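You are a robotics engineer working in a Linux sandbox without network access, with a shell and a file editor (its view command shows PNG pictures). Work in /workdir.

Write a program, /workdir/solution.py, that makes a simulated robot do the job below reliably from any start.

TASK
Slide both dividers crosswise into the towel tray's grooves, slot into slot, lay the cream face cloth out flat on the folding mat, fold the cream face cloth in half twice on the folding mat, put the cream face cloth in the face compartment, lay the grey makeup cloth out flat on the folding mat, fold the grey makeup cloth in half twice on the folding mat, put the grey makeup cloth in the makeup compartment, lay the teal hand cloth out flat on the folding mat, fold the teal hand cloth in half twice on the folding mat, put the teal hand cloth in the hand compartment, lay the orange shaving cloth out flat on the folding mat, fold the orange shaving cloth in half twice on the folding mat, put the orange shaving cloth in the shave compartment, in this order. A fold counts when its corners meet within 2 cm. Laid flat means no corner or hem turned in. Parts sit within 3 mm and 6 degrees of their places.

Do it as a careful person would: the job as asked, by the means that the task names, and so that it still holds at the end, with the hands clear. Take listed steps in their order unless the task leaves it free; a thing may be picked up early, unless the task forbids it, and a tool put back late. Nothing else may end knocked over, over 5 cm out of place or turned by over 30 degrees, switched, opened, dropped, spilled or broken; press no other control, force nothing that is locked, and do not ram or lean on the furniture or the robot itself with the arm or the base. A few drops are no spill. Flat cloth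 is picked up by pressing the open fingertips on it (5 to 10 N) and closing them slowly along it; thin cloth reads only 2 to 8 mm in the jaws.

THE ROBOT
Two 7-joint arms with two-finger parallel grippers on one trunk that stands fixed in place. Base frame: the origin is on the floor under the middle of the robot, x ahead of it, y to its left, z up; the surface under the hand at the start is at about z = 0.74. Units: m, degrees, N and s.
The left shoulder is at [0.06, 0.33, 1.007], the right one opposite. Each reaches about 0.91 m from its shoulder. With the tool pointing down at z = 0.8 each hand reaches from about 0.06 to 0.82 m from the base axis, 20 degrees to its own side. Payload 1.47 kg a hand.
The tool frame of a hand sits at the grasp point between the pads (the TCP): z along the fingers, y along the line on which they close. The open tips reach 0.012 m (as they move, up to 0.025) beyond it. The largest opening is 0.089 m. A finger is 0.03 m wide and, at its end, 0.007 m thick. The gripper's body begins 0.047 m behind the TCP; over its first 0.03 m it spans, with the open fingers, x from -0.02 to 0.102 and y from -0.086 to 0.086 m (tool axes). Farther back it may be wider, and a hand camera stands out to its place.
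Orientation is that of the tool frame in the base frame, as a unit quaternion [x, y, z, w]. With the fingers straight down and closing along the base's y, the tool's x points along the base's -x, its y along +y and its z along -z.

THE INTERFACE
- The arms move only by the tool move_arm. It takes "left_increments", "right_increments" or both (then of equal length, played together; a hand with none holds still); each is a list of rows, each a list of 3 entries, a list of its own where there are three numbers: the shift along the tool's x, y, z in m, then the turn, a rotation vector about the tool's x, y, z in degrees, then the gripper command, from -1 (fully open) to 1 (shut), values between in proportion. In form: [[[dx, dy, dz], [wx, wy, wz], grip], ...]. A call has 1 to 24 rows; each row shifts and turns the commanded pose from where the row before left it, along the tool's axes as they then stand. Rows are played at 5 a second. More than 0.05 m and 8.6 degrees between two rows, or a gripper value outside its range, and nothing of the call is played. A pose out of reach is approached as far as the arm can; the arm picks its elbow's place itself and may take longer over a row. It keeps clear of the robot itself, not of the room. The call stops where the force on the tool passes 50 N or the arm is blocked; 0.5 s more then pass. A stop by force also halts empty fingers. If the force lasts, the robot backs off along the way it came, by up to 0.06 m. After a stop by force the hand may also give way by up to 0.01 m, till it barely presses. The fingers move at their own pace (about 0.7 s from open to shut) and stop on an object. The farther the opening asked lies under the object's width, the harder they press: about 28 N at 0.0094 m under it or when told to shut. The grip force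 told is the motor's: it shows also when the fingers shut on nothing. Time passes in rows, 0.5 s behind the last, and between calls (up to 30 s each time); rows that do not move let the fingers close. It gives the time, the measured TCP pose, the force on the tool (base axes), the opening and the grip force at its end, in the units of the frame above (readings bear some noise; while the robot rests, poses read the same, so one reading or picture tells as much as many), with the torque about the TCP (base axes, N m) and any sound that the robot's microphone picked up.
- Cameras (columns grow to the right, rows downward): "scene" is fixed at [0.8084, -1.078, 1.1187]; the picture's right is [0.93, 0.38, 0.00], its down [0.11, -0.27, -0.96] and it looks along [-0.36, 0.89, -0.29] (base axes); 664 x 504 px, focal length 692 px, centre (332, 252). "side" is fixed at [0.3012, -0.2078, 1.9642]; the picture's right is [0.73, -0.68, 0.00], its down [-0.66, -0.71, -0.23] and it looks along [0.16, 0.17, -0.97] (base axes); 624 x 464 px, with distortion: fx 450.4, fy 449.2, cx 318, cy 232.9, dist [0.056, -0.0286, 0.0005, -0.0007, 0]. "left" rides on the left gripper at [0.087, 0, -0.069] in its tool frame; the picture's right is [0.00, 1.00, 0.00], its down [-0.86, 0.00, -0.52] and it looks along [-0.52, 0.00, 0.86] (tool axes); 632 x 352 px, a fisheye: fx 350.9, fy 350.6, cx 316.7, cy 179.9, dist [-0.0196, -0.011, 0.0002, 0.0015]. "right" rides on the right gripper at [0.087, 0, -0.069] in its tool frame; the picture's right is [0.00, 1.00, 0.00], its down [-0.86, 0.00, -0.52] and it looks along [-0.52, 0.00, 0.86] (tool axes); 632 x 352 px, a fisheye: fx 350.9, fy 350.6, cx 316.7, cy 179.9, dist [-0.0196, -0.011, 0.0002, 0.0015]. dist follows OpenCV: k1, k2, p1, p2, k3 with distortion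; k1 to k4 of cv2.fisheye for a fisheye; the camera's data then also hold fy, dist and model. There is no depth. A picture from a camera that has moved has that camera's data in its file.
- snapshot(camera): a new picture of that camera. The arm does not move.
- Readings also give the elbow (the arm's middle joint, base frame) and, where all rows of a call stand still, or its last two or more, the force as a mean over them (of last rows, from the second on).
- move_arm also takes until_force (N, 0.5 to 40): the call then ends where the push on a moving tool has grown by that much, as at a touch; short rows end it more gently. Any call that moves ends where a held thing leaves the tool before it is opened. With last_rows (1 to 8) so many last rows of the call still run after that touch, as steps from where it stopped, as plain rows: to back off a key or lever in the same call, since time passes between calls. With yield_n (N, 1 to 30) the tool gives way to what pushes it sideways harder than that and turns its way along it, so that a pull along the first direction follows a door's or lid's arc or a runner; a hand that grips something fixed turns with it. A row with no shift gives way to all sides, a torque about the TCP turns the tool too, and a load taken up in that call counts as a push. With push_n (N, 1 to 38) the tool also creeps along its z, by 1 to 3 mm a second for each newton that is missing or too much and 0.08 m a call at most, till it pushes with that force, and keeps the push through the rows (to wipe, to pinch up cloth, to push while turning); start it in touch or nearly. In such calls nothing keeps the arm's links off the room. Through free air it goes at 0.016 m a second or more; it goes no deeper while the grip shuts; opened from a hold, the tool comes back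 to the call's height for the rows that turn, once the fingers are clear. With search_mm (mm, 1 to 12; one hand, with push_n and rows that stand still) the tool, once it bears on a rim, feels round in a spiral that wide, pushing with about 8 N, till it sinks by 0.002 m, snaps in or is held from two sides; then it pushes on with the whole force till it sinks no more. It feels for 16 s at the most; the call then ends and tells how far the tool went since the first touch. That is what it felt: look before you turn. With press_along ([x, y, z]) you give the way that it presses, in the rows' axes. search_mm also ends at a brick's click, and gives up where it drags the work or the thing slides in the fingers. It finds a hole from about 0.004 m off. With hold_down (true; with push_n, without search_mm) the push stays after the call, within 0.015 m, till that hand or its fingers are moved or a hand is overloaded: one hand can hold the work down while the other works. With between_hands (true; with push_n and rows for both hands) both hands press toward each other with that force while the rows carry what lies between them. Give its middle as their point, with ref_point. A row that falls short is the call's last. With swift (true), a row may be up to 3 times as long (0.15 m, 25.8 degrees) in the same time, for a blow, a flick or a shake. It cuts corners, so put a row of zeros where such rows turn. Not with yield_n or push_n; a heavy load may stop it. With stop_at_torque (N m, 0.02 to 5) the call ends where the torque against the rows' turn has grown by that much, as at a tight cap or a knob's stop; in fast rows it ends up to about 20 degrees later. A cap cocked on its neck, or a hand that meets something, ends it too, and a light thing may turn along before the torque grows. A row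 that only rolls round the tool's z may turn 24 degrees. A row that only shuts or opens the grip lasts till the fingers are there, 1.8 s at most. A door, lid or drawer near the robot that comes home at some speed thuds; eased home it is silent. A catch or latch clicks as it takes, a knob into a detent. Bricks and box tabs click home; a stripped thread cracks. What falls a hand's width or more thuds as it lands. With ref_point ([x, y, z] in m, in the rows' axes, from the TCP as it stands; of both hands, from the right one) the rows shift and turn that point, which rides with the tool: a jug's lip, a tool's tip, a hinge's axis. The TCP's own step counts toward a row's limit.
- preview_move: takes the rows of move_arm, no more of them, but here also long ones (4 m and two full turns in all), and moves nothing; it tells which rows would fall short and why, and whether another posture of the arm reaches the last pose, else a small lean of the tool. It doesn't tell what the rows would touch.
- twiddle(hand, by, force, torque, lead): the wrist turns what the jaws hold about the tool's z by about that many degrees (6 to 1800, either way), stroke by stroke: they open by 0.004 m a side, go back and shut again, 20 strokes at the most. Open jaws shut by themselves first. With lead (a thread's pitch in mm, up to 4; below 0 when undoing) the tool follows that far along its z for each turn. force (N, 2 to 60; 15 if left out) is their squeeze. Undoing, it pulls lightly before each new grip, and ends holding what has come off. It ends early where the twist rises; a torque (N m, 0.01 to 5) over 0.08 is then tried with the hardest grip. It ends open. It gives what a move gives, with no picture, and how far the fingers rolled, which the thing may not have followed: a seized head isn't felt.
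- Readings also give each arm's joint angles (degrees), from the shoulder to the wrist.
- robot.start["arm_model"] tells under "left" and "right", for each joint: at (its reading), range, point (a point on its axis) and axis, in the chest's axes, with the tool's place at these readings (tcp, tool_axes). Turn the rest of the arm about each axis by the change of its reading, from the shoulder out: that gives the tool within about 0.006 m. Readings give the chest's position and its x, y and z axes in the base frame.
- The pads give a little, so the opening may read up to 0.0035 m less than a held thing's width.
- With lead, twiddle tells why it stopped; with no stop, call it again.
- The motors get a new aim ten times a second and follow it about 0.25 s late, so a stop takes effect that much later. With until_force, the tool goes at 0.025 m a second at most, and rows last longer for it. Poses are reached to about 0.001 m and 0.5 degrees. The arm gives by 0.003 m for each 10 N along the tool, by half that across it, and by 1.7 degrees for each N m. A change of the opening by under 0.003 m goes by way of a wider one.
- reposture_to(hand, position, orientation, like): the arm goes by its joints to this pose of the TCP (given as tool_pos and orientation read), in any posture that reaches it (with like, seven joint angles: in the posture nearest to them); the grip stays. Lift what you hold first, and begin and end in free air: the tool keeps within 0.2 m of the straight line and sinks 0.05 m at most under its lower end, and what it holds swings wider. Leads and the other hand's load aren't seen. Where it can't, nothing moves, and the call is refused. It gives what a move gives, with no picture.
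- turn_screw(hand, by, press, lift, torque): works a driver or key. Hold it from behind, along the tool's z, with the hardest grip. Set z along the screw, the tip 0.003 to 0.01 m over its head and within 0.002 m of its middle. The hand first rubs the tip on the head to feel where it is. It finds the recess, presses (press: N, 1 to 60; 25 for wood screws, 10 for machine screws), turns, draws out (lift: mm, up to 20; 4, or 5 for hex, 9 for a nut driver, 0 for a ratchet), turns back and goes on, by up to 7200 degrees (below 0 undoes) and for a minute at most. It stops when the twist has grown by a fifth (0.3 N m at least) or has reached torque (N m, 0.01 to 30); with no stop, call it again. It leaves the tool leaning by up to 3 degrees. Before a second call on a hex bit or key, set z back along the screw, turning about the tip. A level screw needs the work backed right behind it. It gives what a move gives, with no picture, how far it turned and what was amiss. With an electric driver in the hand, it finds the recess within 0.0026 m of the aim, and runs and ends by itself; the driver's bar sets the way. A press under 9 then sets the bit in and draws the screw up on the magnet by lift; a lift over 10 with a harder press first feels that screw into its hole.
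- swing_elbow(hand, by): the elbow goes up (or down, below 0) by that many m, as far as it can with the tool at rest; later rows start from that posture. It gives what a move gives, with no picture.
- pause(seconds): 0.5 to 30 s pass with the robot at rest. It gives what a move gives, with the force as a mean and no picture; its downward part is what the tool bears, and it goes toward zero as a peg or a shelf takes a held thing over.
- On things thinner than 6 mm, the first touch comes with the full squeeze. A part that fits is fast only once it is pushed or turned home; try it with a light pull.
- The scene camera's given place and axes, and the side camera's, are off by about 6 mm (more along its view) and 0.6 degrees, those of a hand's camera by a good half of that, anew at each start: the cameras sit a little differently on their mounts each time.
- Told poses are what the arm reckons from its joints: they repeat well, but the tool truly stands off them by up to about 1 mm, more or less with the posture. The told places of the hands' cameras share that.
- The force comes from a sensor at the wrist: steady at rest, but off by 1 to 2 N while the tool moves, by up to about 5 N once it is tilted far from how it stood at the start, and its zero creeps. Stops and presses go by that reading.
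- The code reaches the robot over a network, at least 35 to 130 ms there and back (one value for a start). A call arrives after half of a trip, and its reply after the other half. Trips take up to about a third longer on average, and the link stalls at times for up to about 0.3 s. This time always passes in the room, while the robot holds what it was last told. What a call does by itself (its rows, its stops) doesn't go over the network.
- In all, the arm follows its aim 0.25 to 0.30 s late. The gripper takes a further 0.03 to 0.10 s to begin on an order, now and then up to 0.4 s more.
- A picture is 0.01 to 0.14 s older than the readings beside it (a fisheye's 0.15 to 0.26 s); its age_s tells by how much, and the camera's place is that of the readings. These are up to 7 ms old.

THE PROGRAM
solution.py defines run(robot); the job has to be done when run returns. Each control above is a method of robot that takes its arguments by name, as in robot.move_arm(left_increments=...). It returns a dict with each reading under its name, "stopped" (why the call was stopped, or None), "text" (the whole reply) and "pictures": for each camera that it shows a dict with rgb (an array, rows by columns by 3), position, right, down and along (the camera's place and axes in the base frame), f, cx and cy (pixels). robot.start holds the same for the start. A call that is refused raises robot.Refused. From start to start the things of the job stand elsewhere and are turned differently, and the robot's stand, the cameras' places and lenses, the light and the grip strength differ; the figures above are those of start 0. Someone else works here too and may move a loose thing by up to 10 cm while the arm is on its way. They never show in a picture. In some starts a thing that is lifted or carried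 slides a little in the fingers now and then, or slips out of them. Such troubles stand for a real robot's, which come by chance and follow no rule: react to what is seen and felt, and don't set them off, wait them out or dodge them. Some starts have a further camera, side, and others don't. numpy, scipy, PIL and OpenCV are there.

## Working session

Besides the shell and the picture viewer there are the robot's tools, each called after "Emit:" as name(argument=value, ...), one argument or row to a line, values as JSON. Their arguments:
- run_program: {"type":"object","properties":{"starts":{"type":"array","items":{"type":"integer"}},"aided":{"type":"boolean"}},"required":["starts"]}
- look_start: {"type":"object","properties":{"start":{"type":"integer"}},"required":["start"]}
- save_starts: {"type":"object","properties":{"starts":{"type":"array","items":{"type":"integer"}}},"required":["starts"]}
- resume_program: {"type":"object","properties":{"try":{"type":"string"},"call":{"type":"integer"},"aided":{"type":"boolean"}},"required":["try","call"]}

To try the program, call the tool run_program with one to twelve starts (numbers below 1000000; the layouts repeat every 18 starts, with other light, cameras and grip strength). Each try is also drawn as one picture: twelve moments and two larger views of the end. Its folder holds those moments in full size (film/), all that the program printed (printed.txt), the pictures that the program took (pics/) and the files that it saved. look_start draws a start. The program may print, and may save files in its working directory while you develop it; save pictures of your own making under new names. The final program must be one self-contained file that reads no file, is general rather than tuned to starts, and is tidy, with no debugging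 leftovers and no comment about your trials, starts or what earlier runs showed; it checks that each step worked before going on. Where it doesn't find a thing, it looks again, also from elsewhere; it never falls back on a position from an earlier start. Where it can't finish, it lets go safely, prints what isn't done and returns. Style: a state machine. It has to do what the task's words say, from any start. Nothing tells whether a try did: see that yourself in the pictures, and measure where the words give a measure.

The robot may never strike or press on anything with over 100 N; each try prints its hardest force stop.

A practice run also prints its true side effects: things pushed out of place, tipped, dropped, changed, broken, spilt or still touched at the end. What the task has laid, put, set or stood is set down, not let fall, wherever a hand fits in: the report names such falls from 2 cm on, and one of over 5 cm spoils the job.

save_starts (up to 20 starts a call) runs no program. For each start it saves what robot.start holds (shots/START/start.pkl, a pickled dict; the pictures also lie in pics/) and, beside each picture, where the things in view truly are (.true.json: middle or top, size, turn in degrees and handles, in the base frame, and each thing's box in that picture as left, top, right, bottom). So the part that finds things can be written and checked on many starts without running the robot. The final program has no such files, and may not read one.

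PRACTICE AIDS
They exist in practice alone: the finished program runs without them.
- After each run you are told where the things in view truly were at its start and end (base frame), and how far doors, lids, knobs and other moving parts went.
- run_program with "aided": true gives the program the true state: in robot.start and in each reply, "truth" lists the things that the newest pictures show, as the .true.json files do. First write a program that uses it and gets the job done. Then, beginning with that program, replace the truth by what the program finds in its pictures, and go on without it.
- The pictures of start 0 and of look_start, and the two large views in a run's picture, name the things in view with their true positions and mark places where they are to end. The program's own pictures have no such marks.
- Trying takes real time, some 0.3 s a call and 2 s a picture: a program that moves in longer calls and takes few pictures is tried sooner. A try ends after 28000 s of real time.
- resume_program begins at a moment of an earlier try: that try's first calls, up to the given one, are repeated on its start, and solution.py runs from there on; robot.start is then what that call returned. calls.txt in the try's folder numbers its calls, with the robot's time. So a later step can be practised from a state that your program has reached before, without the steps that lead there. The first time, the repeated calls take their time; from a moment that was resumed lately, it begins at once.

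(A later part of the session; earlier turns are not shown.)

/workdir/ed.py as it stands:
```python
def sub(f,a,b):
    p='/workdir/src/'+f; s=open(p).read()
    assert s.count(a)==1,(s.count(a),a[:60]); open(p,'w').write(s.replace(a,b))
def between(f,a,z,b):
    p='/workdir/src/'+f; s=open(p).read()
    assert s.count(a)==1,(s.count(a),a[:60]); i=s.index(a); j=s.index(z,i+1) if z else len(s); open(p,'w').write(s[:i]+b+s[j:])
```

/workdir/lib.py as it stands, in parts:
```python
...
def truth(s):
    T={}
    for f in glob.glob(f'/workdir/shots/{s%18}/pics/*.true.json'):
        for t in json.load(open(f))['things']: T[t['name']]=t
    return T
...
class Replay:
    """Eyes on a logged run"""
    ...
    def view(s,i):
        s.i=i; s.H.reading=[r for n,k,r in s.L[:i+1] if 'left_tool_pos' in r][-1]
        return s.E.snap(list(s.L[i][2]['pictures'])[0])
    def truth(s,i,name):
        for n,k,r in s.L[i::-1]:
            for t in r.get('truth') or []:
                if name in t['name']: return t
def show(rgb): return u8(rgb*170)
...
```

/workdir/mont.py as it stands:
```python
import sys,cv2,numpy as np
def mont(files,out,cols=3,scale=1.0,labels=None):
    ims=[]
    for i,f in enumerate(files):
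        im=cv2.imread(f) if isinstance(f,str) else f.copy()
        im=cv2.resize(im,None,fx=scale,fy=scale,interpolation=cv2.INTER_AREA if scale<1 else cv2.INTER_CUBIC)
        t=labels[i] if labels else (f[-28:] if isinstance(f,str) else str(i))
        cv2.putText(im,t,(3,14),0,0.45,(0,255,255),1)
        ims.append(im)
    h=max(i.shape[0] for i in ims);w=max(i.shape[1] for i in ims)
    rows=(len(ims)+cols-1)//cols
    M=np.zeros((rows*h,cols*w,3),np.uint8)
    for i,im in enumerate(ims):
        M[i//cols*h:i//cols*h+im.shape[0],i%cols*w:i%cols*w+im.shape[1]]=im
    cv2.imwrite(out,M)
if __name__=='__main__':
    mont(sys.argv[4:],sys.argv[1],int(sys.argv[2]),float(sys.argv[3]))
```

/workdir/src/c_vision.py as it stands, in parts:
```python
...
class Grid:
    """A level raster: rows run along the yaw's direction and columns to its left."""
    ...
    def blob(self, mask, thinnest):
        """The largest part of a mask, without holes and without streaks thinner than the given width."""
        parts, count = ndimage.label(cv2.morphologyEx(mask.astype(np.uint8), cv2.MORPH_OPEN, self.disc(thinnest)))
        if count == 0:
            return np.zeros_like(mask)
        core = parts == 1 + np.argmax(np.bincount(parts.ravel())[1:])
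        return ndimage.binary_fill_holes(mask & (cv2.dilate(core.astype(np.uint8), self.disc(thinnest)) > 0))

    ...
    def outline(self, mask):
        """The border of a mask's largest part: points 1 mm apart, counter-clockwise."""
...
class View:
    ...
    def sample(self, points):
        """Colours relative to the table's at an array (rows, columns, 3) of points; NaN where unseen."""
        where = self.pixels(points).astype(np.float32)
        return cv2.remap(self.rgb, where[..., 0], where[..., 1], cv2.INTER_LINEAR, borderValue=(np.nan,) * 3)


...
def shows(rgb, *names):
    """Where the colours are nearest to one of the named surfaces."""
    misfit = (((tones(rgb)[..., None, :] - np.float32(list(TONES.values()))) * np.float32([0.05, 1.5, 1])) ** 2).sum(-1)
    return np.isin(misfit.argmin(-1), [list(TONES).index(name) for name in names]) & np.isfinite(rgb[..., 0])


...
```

Emit:
run_program(
  starts=[1801,1802,1804,1805,1806,1808,1812,1815],
  aided=true,
)

```text
start 1801: the program ran to its end; ended at 24 s after 20 calls; force stops 0; side effects: none; picture: runs/012_start1801/film.png
truly, at the start (base frame, m): short tray divider middle [0.645, -0.32, 0.766], turned -90.0 degrees; long tray divider middle [0.685, -0.32, 0.766], turned -90.0 degrees; cream face cloth middle [0.315, 0.419, 0.76], its own corners [[0.241, 0.363, 0.743], [0.326, 0.382, 0.743], [0.4, 0.372, 0.75], [0.267, 0.539, 0.749]], 37% lying open; folding mat top [0.365, 0.1, 0.743], turned -90.0 degrees; face compartment top [0.339, -0.205, 0.745], turned -90.0 degrees; grey makeup cloth middle [0.6, 0.478, 0.76], its own corners [[0.653, 0.403, 0.743], [0.637, 0.492, 0.743], [0.637, 0.569, 0.744], [0.485, 0.431, 0.748]], 37% lying open; makeup compartment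 top [0.339, -0.376, 0.745], turned -90.0 degrees; teal hand cloth middle [0.65, 0.234, 0.757], its own corners [[0.654, 0.325, 0.743], [0.709, 0.24, 0.743], [0.524, 0.165, 0.744], [0.746, 0.165, 0.744]], 38% lying open; hand compartment top [0.52, -0.205, 0.745], turned -90.0 degrees; orange shaving cloth middle [0.621, -0.004, 0.759], its own corners [[0.566, 0.079, 0.743], [0.588, -0.021, 0.742], [0.585, -0.096, 0.746], [0.741, 0.049, 0.747]], 37% lying open; shave compartment top [0.52, -0.376, 0.745], turned -90.0 degrees; bamboo towel tray middle [0.43, -0.29, 0.76], turned -90.0 degrees
truly, at the end (base frame, m): short tray divider middle [0.645, -0.32, 0.766], turned -90.0 degrees; long tray divider middle [0.685, -0.32, 0.766], turned -90.0 degrees; cream face cloth middle [0.315, 0.419, 0.76], its own corners [[0.241, 0.363, 0.743], [0.326, 0.382, 0.743], [0.4, 0.372, 0.75], [0.267, 0.539, 0.749]], 37% lying open; folding mat top [0.365, 0.1, 0.743], turned -90.0 degrees; face compartment top [0.339, -0.205, 0.745], turned -90.0 degrees; grey makeup cloth middle [0.6, 0.478, 0.76], its own corners [[0.653, 0.403, 0.743], [0.637, 0.492, 0.743], [0.637, 0.569, 0.744], [0.485, 0.431, 0.748]], 37% lying open; makeup compartment top [0.339, -0.376, 0.745], turned -90.0 degrees; teal hand cloth middle [0.65, 0.234, 0.757], its own corners [[0.654, 0.325, 0.743], [0.709, 0.24, 0.743], [0.524, 0.165, 0.744], [0.746, 0.165, 0.744]], 38% lying open; hand compartment top [0.52, -0.205, 0.745], turned -90.0 degrees; orange shaving cloth middle [0.621, -0.004, 0.759], its own corners [[0.566, 0.079, 0.743], [0.588, -0.021, 0.742], [0.585, -0.096, 0.746], [0.741, 0.049, 0.747]], 37% lying open; shave compartment top [0.52, -0.376, 0.745], turned -90.0 degrees; bamboo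 towel tray middle [0.43, -0.29, 0.76], turned -90.0 degrees
wall 36 began 15:57:23

start 1802: the program ran to its end; ended at 23 s after 20 calls; force stops 0; side effects: none; picture: runs/012_start1802/film.png
truly, at the start (base frame, m): short tray divider middle [0.695, -0.37, 0.766], turned -90.0 degrees; long tray divider middle [0.735, -0.37, 0.766], turned -90.0 degrees; cream face cloth middle [0.392, 0.36, 0.76], its own corners [[0.319, 0.306, 0.743], [0.413, 0.287, 0.744], [0.477, 0.304, 0.743], [0.361, 0.485, 0.749]], 37% lying open; folding mat top [0.415, 0.05, 0.743], turned -90.0 degrees; face compartment top [0.389, -0.255, 0.745], turned -90.0 degrees; grey makeup cloth middle [0.704, 0.432, 0.759], its own corners [[0.776, 0.376, 0.743], [0.737, 0.461, 0.743], [0.7, 0.536, 0.745], [0.609, 0.341, 0.749]], 38% lying open; makeup compartment top [0.389, -0.426, 0.745], turned -90.0 degrees; teal hand cloth middle [0.688, 0.158, 0.76], its own corners [[0.692, 0.243, 0.765], [0.751, 0.165, 0.743], [0.553, 0.125, 0.748], [0.762, 0.065, 0.746]], 38% lying open; hand compartment top [0.57, -0.255, 0.745], turned -90.0 degrees; orange shaving cloth middle [0.646, -0.061, 0.759], its own corners [[0.585, 0.019, 0.743], [0.601, -0.076, 0.743], [0.6, -0.151, 0.745], [0.772, -0.018, 0.749]], 39% lying open; shave compartment top [0.57, -0.426, 0.745], turned -90.0 degrees; bamboo towel tray middle [0.48, -0.34, 0.76], turned -90.0 degrees
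truly, at the end (base frame, m): short tray divider middle [0.695, -0.37, 0.766], turned -90.0 degrees; long tray divider middle [0.735, -0.37, 0.766], turned -90.0 degrees; cream face cloth middle [0.392, 0.36, 0.76], its own corners [[0.319, 0.306, 0.743], [0.413, 0.287, 0.744], [0.477, 0.304, 0.743], [0.361, 0.485, 0.749]], 37% lying open; folding mat top [0.415, 0.05, 0.743], turned -90.0 degrees; face compartment top [0.389, -0.255, 0.745], turned -90.0 degrees; grey makeup cloth middle [0.704, 0.432, 0.759], its own corners [[0.776, 0.376, 0.743], [0.737, 0.461, 0.743], [0.7, 0.536, 0.745], [0.609, 0.341, 0.749]], 38% lying open; makeup compartment top [0.389, -0.426, 0.745], turned -90.0 degrees; teal hand cloth middle [0.688, 0.158, 0.76], its own corners [[0.692, 0.243, 0.765], [0.751, 0.165, 0.743], [0.553, 0.125, 0.748], [0.762, 0.065, 0.746]], 38% lying open; hand compartment top [0.57, -0.255, 0.745], turned -90.0 degrees; orange shaving cloth middle [0.646, -0.061, 0.759], its own corners [[0.585, 0.019, 0.743], [0.601, -0.076, 0.743], [0.6, -0.151, 0.745], [0.772, -0.018, 0.749]], 39% lying open; shave compartment top [0.57, -0.426, 0.745], turned -90.0 degrees; bamboo towel tray middle [0.48, -0.34, 0.76], turned -90.0 degrees
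wall 37 began 15:57:24

start 1804: the program ran to its end; ended at 24 s after 20 calls; force stops 0; side effects: none; picture: runs/012_start1804/film.png
truly, at the start (base frame, m): short tray divider middle [0.645, -0.42, 0.766], turned -90.0 degrees; long tray divider middle [0.685, -0.42, 0.766], turned -90.0 degrees; cream face cloth middle [0.323, 0.295, 0.76], its own corners [[0.255, 0.229, 0.743], [0.34, 0.251, 0.743], [0.408, 0.245, 0.746], [0.283, 0.416, 0.748]], 37% lying open; folding mat top [0.365, 0.0, 0.743], turned -90.0 degrees; face compartment top [0.339, -0.305, 0.745], turned -90.0 degrees; grey makeup cloth middle [0.625, 0.327, 0.76], its own corners [[0.678, 0.252, 0.743], [0.662, 0.342, 0.743], [0.661, 0.418, 0.743], [0.51, 0.281, 0.748]], 36% lying open; makeup compartment top [0.339, -0.476, 0.745], turned -90.0 degrees; teal hand cloth middle [0.622, 0.113, 0.758], its own corners [[0.626, 0.202, 0.749], [0.677, 0.11, 0.743], [0.49, 0.065, 0.746], [0.702, 0.032, 0.745]], 37% lying open; hand compartment top [0.52, -0.305, 0.745], turned -90.0 degrees; orange shaving cloth middle [0.596, -0.111, 0.759], its own corners [[0.535, -0.031, 0.743], [0.551, -0.126, 0.743], [0.55, -0.201, 0.745], [0.722, -0.068, 0.749]], 39% lying open; shave compartment top [0.52, -0.476, 0.745], turned -90.0 degrees; bamboo towel tray middle [0.43, -0.39, 0.76], turned -90.0 degrees
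truly, at the end (base frame, m): short tray divider middle [0.645, -0.42, 0.766], turned -90.0 degrees; long tray divider middle [0.685, -0.42, 0.766], turned -90.0 degrees; cream face cloth middle [0.323, 0.295, 0.76], its own corners [[0.255, 0.229, 0.743], [0.34, 0.251, 0.743], [0.408, 0.245, 0.746], [0.283, 0.416, 0.748]], 37% lying open; folding mat top [0.365, 0.0, 0.743], turned -90.0 degrees; face compartment top [0.339, -0.305, 0.745], turned -90.0 degrees; grey makeup cloth middle [0.625, 0.327, 0.76], its own corners [[0.678, 0.252, 0.743], [0.662, 0.342, 0.743], [0.661, 0.418, 0.743], [0.51, 0.281, 0.748]], 36% lying open; makeup compartment top [0.339, -0.476, 0.745], turned -90.0 degrees; teal hand cloth middle [0.622, 0.113, 0.758], its own corners [[0.626, 0.202, 0.749], [0.677, 0.11, 0.743], [0.49, 0.065, 0.746], [0.702, 0.032, 0.745]], 37% lying open; hand compartment top [0.52, -0.305, 0.745], turned -90.0 degrees; orange shaving cloth middle [0.596, -0.111, 0.759], its own corners [[0.535, -0.031, 0.743], [0.551, -0.126, 0.743], [0.55, -0.201, 0.745], [0.722, -0.068, 0.749]], 39% lying open; shave compartment top [0.52, -0.476, 0.745], turned -90.0 degrees; bamboo towel tray middle [0.43, -0.39, 0.76], turned -90.0 degrees
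wall 36 began 15:57:22

start 1805: the program ran to its end; ended at 25 s after 20 calls; force stops 0; side effects: none; picture: runs/012_start1805/film.png
truly, at the start (base frame, m): short tray divider middle [0.695, -0.37, 0.766], turned -90.0 degrees; long tray divider middle [0.735, -0.37, 0.766], turned -90.0 degrees; cream face cloth middle [0.388, 0.357, 0.761], its own corners [[0.304, 0.298, 0.748], [0.405, 0.318, 0.743], [0.485, 0.331, 0.745], [0.327, 0.467, 0.749]], 35% lying open; folding mat top [0.415, 0.05, 0.743], turned -90.0 degrees; face compartment top [0.389, -0.255, 0.745], turned -90.0 degrees; grey makeup cloth middle [0.701, 0.392, 0.759], its own corners [[0.749, 0.306, 0.744], [0.752, 0.401, 0.743], [0.768, 0.47, 0.744], [0.569, 0.381, 0.748]], 39% lying open; makeup compartment top [0.389, -0.426, 0.745], turned -90.0 degrees; teal hand cloth middle [0.672, 0.163, 0.758], its own corners [[0.676, 0.252, 0.749], [0.727, 0.16, 0.743], [0.54, 0.115, 0.746], [0.752, 0.082, 0.745]], 37% lying open; hand compartment top [0.57, -0.255, 0.745], turned -90.0 degrees; orange shaving cloth middle [0.646, -0.061, 0.759], its own corners [[0.585, 0.019, 0.743], [0.601, -0.076, 0.743], [0.6, -0.151, 0.745], [0.772, -0.018, 0.749]], 39% lying open; shave compartment top [0.57, -0.426, 0.745], turned -90.0 degrees; bamboo towel tray middle [0.48, -0.34, 0.76], turned -90.0 degrees
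truly, at the end (base frame, m): short tray divider middle [0.695, -0.37, 0.766], turned -90.0 degrees; long tray divider middle [0.735, -0.37, 0.766], turned -90.0 degrees; cream face cloth middle [0.388, 0.357, 0.761], its own corners [[0.304, 0.298, 0.748], [0.405, 0.318, 0.743], [0.485, 0.331, 0.745], [0.327, 0.467, 0.749]], 35% lying open; folding mat top [0.415, 0.05, 0.743], turned -90.0 degrees; face compartment top [0.389, -0.255, 0.745], turned -90.0 degrees; grey makeup cloth middle [0.701, 0.392, 0.759], its own corners [[0.749, 0.306, 0.744], [0.752, 0.401, 0.743], [0.768, 0.47, 0.744], [0.569, 0.381, 0.748]], 39% lying open; makeup compartment top [0.389, -0.426, 0.745], turned -90.0 degrees; teal hand cloth middle [0.672, 0.163, 0.758], its own corners [[0.676, 0.252, 0.749], [0.727, 0.16, 0.743], [0.54, 0.115, 0.746], [0.752, 0.082, 0.745]], 37% lying open; hand compartment top [0.57, -0.255, 0.745], turned -90.0 degrees; orange shaving cloth middle [0.646, -0.061, 0.759], its own corners [[0.585, 0.019, 0.743], [0.601, -0.076, 0.743], [0.6, -0.151, 0.745], [0.772, -0.018, 0.749]], 39% lying open; shave compartment top [0.57, -0.426, 0.745], turned -90.0 degrees; bamboo towel tray middle [0.48, -0.34, 0.76], turned -90.0 degrees
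wall 35 began 15:57:23

start 1806: the program ran to its end; ended at 24 s after 20 calls; force stops 0; side effects: none; picture: runs/012_start1806/film.png
truly, at the start (base frame, m): short tray divider middle [0.695, -0.37, 0.766], turned -90.0 degrees; long tray divider middle [0.735, -0.37, 0.766], turned -90.0 degrees; cream face cloth middle [0.379, 0.375, 0.76], its own corners [[0.305, 0.316, 0.743], [0.398, 0.337, 0.742], [0.469, 0.337, 0.747], [0.328, 0.493, 0.747]], 37% lying open; folding mat top [0.415, 0.05, 0.743], turned -90.0 degrees; face compartment top [0.389, -0.255, 0.745], turned -90.0 degrees; grey makeup cloth middle [0.667, 0.405, 0.758], its own corners [[0.722, 0.332, 0.743], [0.743, 0.43, 0.744], [0.726, 0.495, 0.743], [0.543, 0.369, 0.748]], 40% lying open; makeup compartment top [0.389, -0.426, 0.745], turned -90.0 degrees; teal hand cloth middle [0.699, 0.193, 0.763], its own corners [[0.702, 0.278, 0.745], [0.76, 0.186, 0.747], [0.577, 0.157, 0.743], [0.696, 0.222, 0.784]], 25% lying open; hand compartment top [0.57, -0.255, 0.745], turned -90.0 degrees; orange shaving cloth middle [0.68, -0.044, 0.759], its own corners [[0.616, 0.023, 0.745], [0.635, -0.066, 0.743], [0.637, -0.133, 0.744], [0.798, 0.009, 0.747]], 36% lying open; shave compartment top [0.57, -0.426, 0.745], turned -90.0 degrees; bamboo towel tray middle [0.48, -0.34, 0.76], turned -90.0 degrees
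truly, at the end (base frame, m): short tray divider middle [0.695, -0.37, 0.766], turned -90.0 degrees; long tray divider middle [0.735, -0.37, 0.766], turned -90.0 degrees; cream face cloth middle [0.379, 0.375, 0.76], its own corners [[0.305, 0.316, 0.743], [0.398, 0.337, 0.742], [0.469, 0.337, 0.747], [0.328, 0.493, 0.747]], 37% lying open; folding mat top [0.415, 0.05, 0.743], turned -90.0 degrees; face compartment top [0.389, -0.255, 0.745], turned -90.0 degrees; grey makeup cloth middle [0.667, 0.405, 0.758], its own corners [[0.722, 0.332, 0.743], [0.743, 0.43, 0.744], [0.726, 0.495, 0.743], [0.543, 0.369, 0.748]], 40% lying open; makeup compartment top [0.389, -0.426, 0.745], turned -90.0 degrees; teal hand cloth middle [0.699, 0.193, 0.763], its own corners [[0.702, 0.278, 0.745], [0.76, 0.186, 0.747], [0.577, 0.157, 0.743], [0.696, 0.222, 0.784]], 25% lying open; hand compartment top [0.57, -0.255, 0.745], turned -90.0 degrees; orange shaving cloth middle [0.68, -0.044, 0.759], its own corners [[0.616, 0.023, 0.745], [0.635, -0.066, 0.743], [0.637, -0.133, 0.744], [0.798, 0.009, 0.747]], 36% lying open; shave compartment top [0.57, -0.426, 0.745], turned -90.0 degrees; bamboo towel tray middle [0.48, -0.34, 0.76], turned -90.0 degrees
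wall 33 began 15:57:19

start 1808: the program ran to its end; ended at 25 s after 20 calls; force stops 0; side effects: none; picture: runs/012_start1808/film.png
truly, at the start (base frame, m): short tray divider middle [0.745, -0.37, 0.766], turned -90.0 degrees; long tray divider middle [0.785, -0.37, 0.766], turned -90.0 degrees; cream face cloth middle [0.424, 0.329, 0.76], its own corners [[0.344, 0.283, 0.743], [0.433, 0.289, 0.743], [0.507, 0.273, 0.743], [0.39, 0.455, 0.749]], 38% lying open; folding mat top [0.465, 0.05, 0.743], turned -90.0 degrees; face compartment top [0.439, -0.255, 0.745], turned -90.0 degrees; grey makeup cloth middle [0.754, 0.41, 0.76], its own corners [[0.81, 0.337, 0.743], [0.792, 0.43, 0.742], [0.795, 0.499, 0.746], [0.633, 0.362, 0.749]], 37% lying open; makeup compartment top [0.439, -0.426, 0.745], turned -90.0 degrees; teal hand cloth middle [0.738, 0.182, 0.764], its own corners [[0.815, 0.28, 0.745], [0.811, 0.2, 0.743], [0.629, 0.15, 0.743], [0.691, 0.246, 0.743]], 26% lying open; hand compartment top [0.62, -0.255, 0.745], turned -90.0 degrees; orange shaving cloth middle [0.696, -0.061, 0.759], its own corners [[0.635, 0.019, 0.743], [0.651, -0.076, 0.743], [0.65, -0.151, 0.745], [0.822, -0.018, 0.749]], 39% lying open; shave compartment top [0.62, -0.426, 0.745], turned -90.0 degrees; bamboo towel tray middle [0.53, -0.34, 0.76], turned -90.0 degrees
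truly, at the end (base frame, m): short tray divider middle [0.745, -0.37, 0.766], turned -90.0 degrees; long tray divider middle [0.785, -0.37, 0.766], turned -90.0 degrees; cream face cloth middle [0.424, 0.329, 0.76], its own corners [[0.344, 0.283, 0.743], [0.433, 0.289, 0.743], [0.507, 0.273, 0.743], [0.39, 0.455, 0.749]], 38% lying open; folding mat top [0.465, 0.05, 0.743], turned -90.0 degrees; face compartment top [0.439, -0.255, 0.745], turned -90.0 degrees; grey makeup cloth middle [0.754, 0.41, 0.76], its own corners [[0.81, 0.337, 0.743], [0.792, 0.43, 0.742], [0.795, 0.499, 0.746], [0.633, 0.362, 0.749]], 37% lying open; makeup compartment top [0.439, -0.426, 0.745], turned -90.0 degrees; teal hand cloth middle [0.738, 0.182, 0.764], its own corners [[0.815, 0.28, 0.745], [0.811, 0.2, 0.743], [0.629, 0.15, 0.743], [0.691, 0.246, 0.743]], 26% lying open; hand compartment top [0.62, -0.255, 0.745], turned -90.0 degrees; orange shaving cloth middle [0.696, -0.061, 0.759], its own corners [[0.635, 0.019, 0.743], [0.651, -0.076, 0.743], [0.65, -0.151, 0.745], [0.822, -0.018, 0.749]], 39% lying open; shave compartment top [0.62, -0.426, 0.745], turned -90.0 degrees; bamboo towel tray middle [0.53, -0.34, 0.76], turned -90.0 degrees
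wall 37 began 15:57:24

start 1812: the program ran to its end; ended at 24 s after 20 calls; force stops 0; side effects: none; picture: runs/012_start1812/film.png
truly, at the start (base frame, m): short tray divider middle [0.695, -0.37, 0.766], turned -90.0 degrees; long tray divider middle [0.735, -0.37, 0.766], turned -90.0 degrees; cream face cloth middle [0.394, 0.348, 0.759], its own corners [[0.314, 0.286, 0.743], [0.412, 0.312, 0.742], [0.49, 0.313, 0.746], [0.343, 0.471, 0.748]], 38% lying open; folding mat top [0.415, 0.05, 0.743], turned -90.0 degrees; face compartment top [0.389, -0.255, 0.745], turned -90.0 degrees; grey makeup cloth middle [0.703, 0.374, 0.759], its own corners [[0.756, 0.299, 0.743], [0.755, 0.401, 0.744], [0.748, 0.463, 0.743], [0.589, 0.323, 0.747]], 37% lying open; makeup compartment top [0.389, -0.426, 0.745], turned -90.0 degrees; teal hand cloth middle [0.672, 0.163, 0.758], its own corners [[0.676, 0.252, 0.749], [0.727, 0.16, 0.743], [0.54, 0.115, 0.746], [0.752, 0.082, 0.745]], 37% lying open; hand compartment top [0.57, -0.255, 0.745], turned -90.0 degrees; orange shaving cloth middle [0.646, -0.061, 0.759], its own corners [[0.585, 0.019, 0.743], [0.601, -0.076, 0.743], [0.6, -0.151, 0.745], [0.772, -0.018, 0.749]], 39% lying open; shave compartment top [0.57, -0.426, 0.745], turned -90.0 degrees; bamboo towel tray middle [0.48, -0.34, 0.76], turned -90.0 degrees
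truly, at the end (base frame, m): short tray divider middle [0.695, -0.37, 0.766], turned -90.0 degrees; long tray divider middle [0.735, -0.37, 0.766], turned -90.0 degrees; cream face cloth middle [0.394, 0.348, 0.759], its own corners [[0.314, 0.286, 0.743], [0.412, 0.312, 0.742], [0.49, 0.313, 0.746], [0.343, 0.471, 0.748]], 38% lying open; folding mat top [0.415, 0.05, 0.743], turned -90.0 degrees; face compartment top [0.389, -0.255, 0.745], turned -90.0 degrees; grey makeup cloth middle [0.703, 0.374, 0.759], its own corners [[0.756, 0.299, 0.743], [0.755, 0.401, 0.744], [0.748, 0.463, 0.743], [0.589, 0.323, 0.747]], 37% lying open; makeup compartment top [0.389, -0.426, 0.745], turned -90.0 degrees; teal hand cloth middle [0.672, 0.163, 0.758], its own corners [[0.676, 0.252, 0.749], [0.727, 0.16, 0.743], [0.54, 0.115, 0.746], [0.752, 0.082, 0.745]], 37% lying open; hand compartment top [0.57, -0.255, 0.745], turned -90.0 degrees; orange shaving cloth middle [0.646, -0.061, 0.759], its own corners [[0.585, 0.019, 0.743], [0.601, -0.076, 0.743], [0.6, -0.151, 0.745], [0.772, -0.018, 0.749]], 39% lying open; shave compartment top [0.57, -0.426, 0.745], turned -90.0 degrees; bamboo towel tray middle [0.48, -0.34, 0.76], turned -90.0 degrees
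wall 30 began 15:58:05

start 1815: the program ran to its end; ended at 24 s after 20 calls; force stops 0; side effects: none; picture: runs/012_start1815/film.png
truly, at the start (base frame, m): short tray divider middle [0.745, -0.32, 0.766], turned -90.0 degrees; long tray divider middle [0.785, -0.32, 0.766], turned -90.0 degrees; cream face cloth middle [0.45, 0.422, 0.761], its own corners [[0.38, 0.353, 0.743], [0.474, 0.386, 0.743], [0.547, 0.408, 0.745], [0.382, 0.534, 0.746]], 35% lying open; folding mat top [0.465, 0.1, 0.743], turned -90.0 degrees; face compartment top [0.439, -0.205, 0.745], turned -90.0 degrees; grey makeup cloth middle [0.732, 0.439, 0.758], its own corners [[0.759, 0.317, 0.744], [0.778, 0.452, 0.743], [0.775, 0.53, 0.746], [0.61, 0.399, 0.749]], 41% lying open; makeup compartment top [0.439, -0.376, 0.745], turned -90.0 degrees; teal hand cloth middle [0.722, 0.213, 0.758], its own corners [[0.726, 0.302, 0.749], [0.777, 0.21, 0.743], [0.59, 0.165, 0.746], [0.802, 0.132, 0.745]], 37% lying open; hand compartment top [0.62, -0.205, 0.745], turned -90.0 degrees; orange shaving cloth middle [0.696, -0.011, 0.759], its own corners [[0.635, 0.069, 0.743], [0.651, -0.026, 0.743], [0.65, -0.101, 0.745], [0.822, 0.032, 0.749]], 39% lying open; shave compartment top [0.62, -0.376, 0.745], turned -90.0 degrees
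truly, at the end (base frame, m): short tray divider middle [0.745, -0.32, 0.766], turned -90.0 degrees; long tray divider middle [0.785, -0.32, 0.766], turned -90.0 degrees; cream face cloth middle [0.45, 0.422, 0.761], its own corners [[0.38, 0.353, 0.743], [0.474, 0.386, 0.743], [0.547, 0.408, 0.745], [0.382, 0.534, 0.746]], 35% lying open; folding mat top [0.465, 0.1, 0.743], turned -90.0 degrees; face compartment top [0.439, -0.205, 0.745], turned -90.0 degrees; grey makeup cloth middle [0.732, 0.439, 0.758], its own corners [[0.759, 0.317, 0.744], [0.778, 0.452, 0.743], [0.775, 0.53, 0.746], [0.61, 0.399, 0.749]], 41% lying open; makeup compartment top [0.439, -0.376, 0.745], turned -90.0 degrees; teal hand cloth middle [0.722, 0.213, 0.758], its own corners [[0.726, 0.302, 0.749], [0.777, 0.21, 0.743], [0.59, 0.165, 0.746], [0.802, 0.132, 0.745]], 37% lying open; hand compartment top [0.62, -0.205, 0.745], turned -90.0 degrees; orange shaving cloth middle [0.696, -0.011, 0.759], its own corners [[0.635, 0.069, 0.743], [0.651, -0.026, 0.743], [0.65, -0.101, 0.745], [0.822, 0.032, 0.749]], 39% lying open; shave compartment top [0.62, -0.376, 0.745], turned -90.0 degrees; bamboo towel tray middle [0.53, -0.29, 0.76], turned -90.0 degrees
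wall 30 began 15:58:05
```

```bash
cd /workdir
grep -h CAL runs/012*/trace.txt | sed 's/array//g; s/\[\[-1, 1\], \[-1, -1\], \[1, 1\], \[1, -1\]\]/OK/'; cat > t5.py <<'E'
from lib import *
ims=[];im2=[]
for s in (1801,1806,1808,1815):
    R=Replay(f'012_start{s}'); I=[i for i,(n,k,r) in enumerate(R.L) if n=='snapshot'][-5:]
    for i,n in zip(I,('cream','rack','grey','orange','teal')):
        v=R.view(i)
        if n=='rack':
            g=Grid(R.E.slabs['tray'].centre+[.235,-.03],(.06,.22),.789,.0007); im2.append(show(v.sample(g.points)[::-1,::-1]*1.3)); continue
        t=R.truth(i,n); g=Grid(t['centre'][:2],.16,.745); a=v.sample(g.points); im=show(a)
        b=g.blob(shows(a,n),.012); px=lambda p:((p-g.xy[0,0])/g.cell)[...,::-1].round().astype(np.int32)
        cv2.polylines(im,[px(g.outline(b))],True,(0,0,255))
        for c in t['own_corners']: cv2.circle(im,px(np.array(c[:2])),3,(255,0,0),-1)
        ims.append(im[::-1,::-1].copy())
print(I); mont(ims,'v/a.png',4,.85,['']*16); mont(im2,'v/b.png',2,1,['']*4)
E
python t5.py
```

```text
CAL [True, True] [(([-0.8, -1.4]), -0.04), (([-0.8, -0.4]), 0.01)] OK [0.68 0.56 0.48 0.41]
CAL [True, True] [(([-0.3,  0.7]), 0.03), (([-0.4,  1. ]), -0.0)] OK [0.75 0.55 0.66 0.31]
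CAL [True, True] [(([-0. ,  0.2]), 0.03), (([-9.1, -9.4]), -89.94)] [[-1, -1], [1, -1], [-1, 1], [1, 1]] [ 0.23 -0.19  0.75  0.6 ]
CAL [True, True] [(([-0.6,  1.4]), 0.08), (([0.3, 2.3]), 0.18)] OK [0.7  0.52 0.67 0.36]
CAL [True, True] [(([-0.9, -0.2]), -0.08), (([-1.2, -0. ]), -0.07)] OK [0.69 0.53 0.56 0.37]
CAL [True, True] [(([-1.1, -1.1]), 0.02), (([ 8.2, 10.3]), -89.99)] [[-1, -1], [1, -1], [-1, 1], [1, 1]] [0.57 0.51 0.14 0.54]
CAL [True, True] [(([ 1.1, -2.4]), -0.0), (([ 1.5, -2. ]), 0.04)] OK [0.7  0.56 0.62 0.36]
CAL [True, True] [(([1.3, 1.2]), -0.09), (([ 1.1, -0.4]), -0.01)] OK [0.75 0.54 0.71 0.39]
[14, 15, 17, 18, 20]
```

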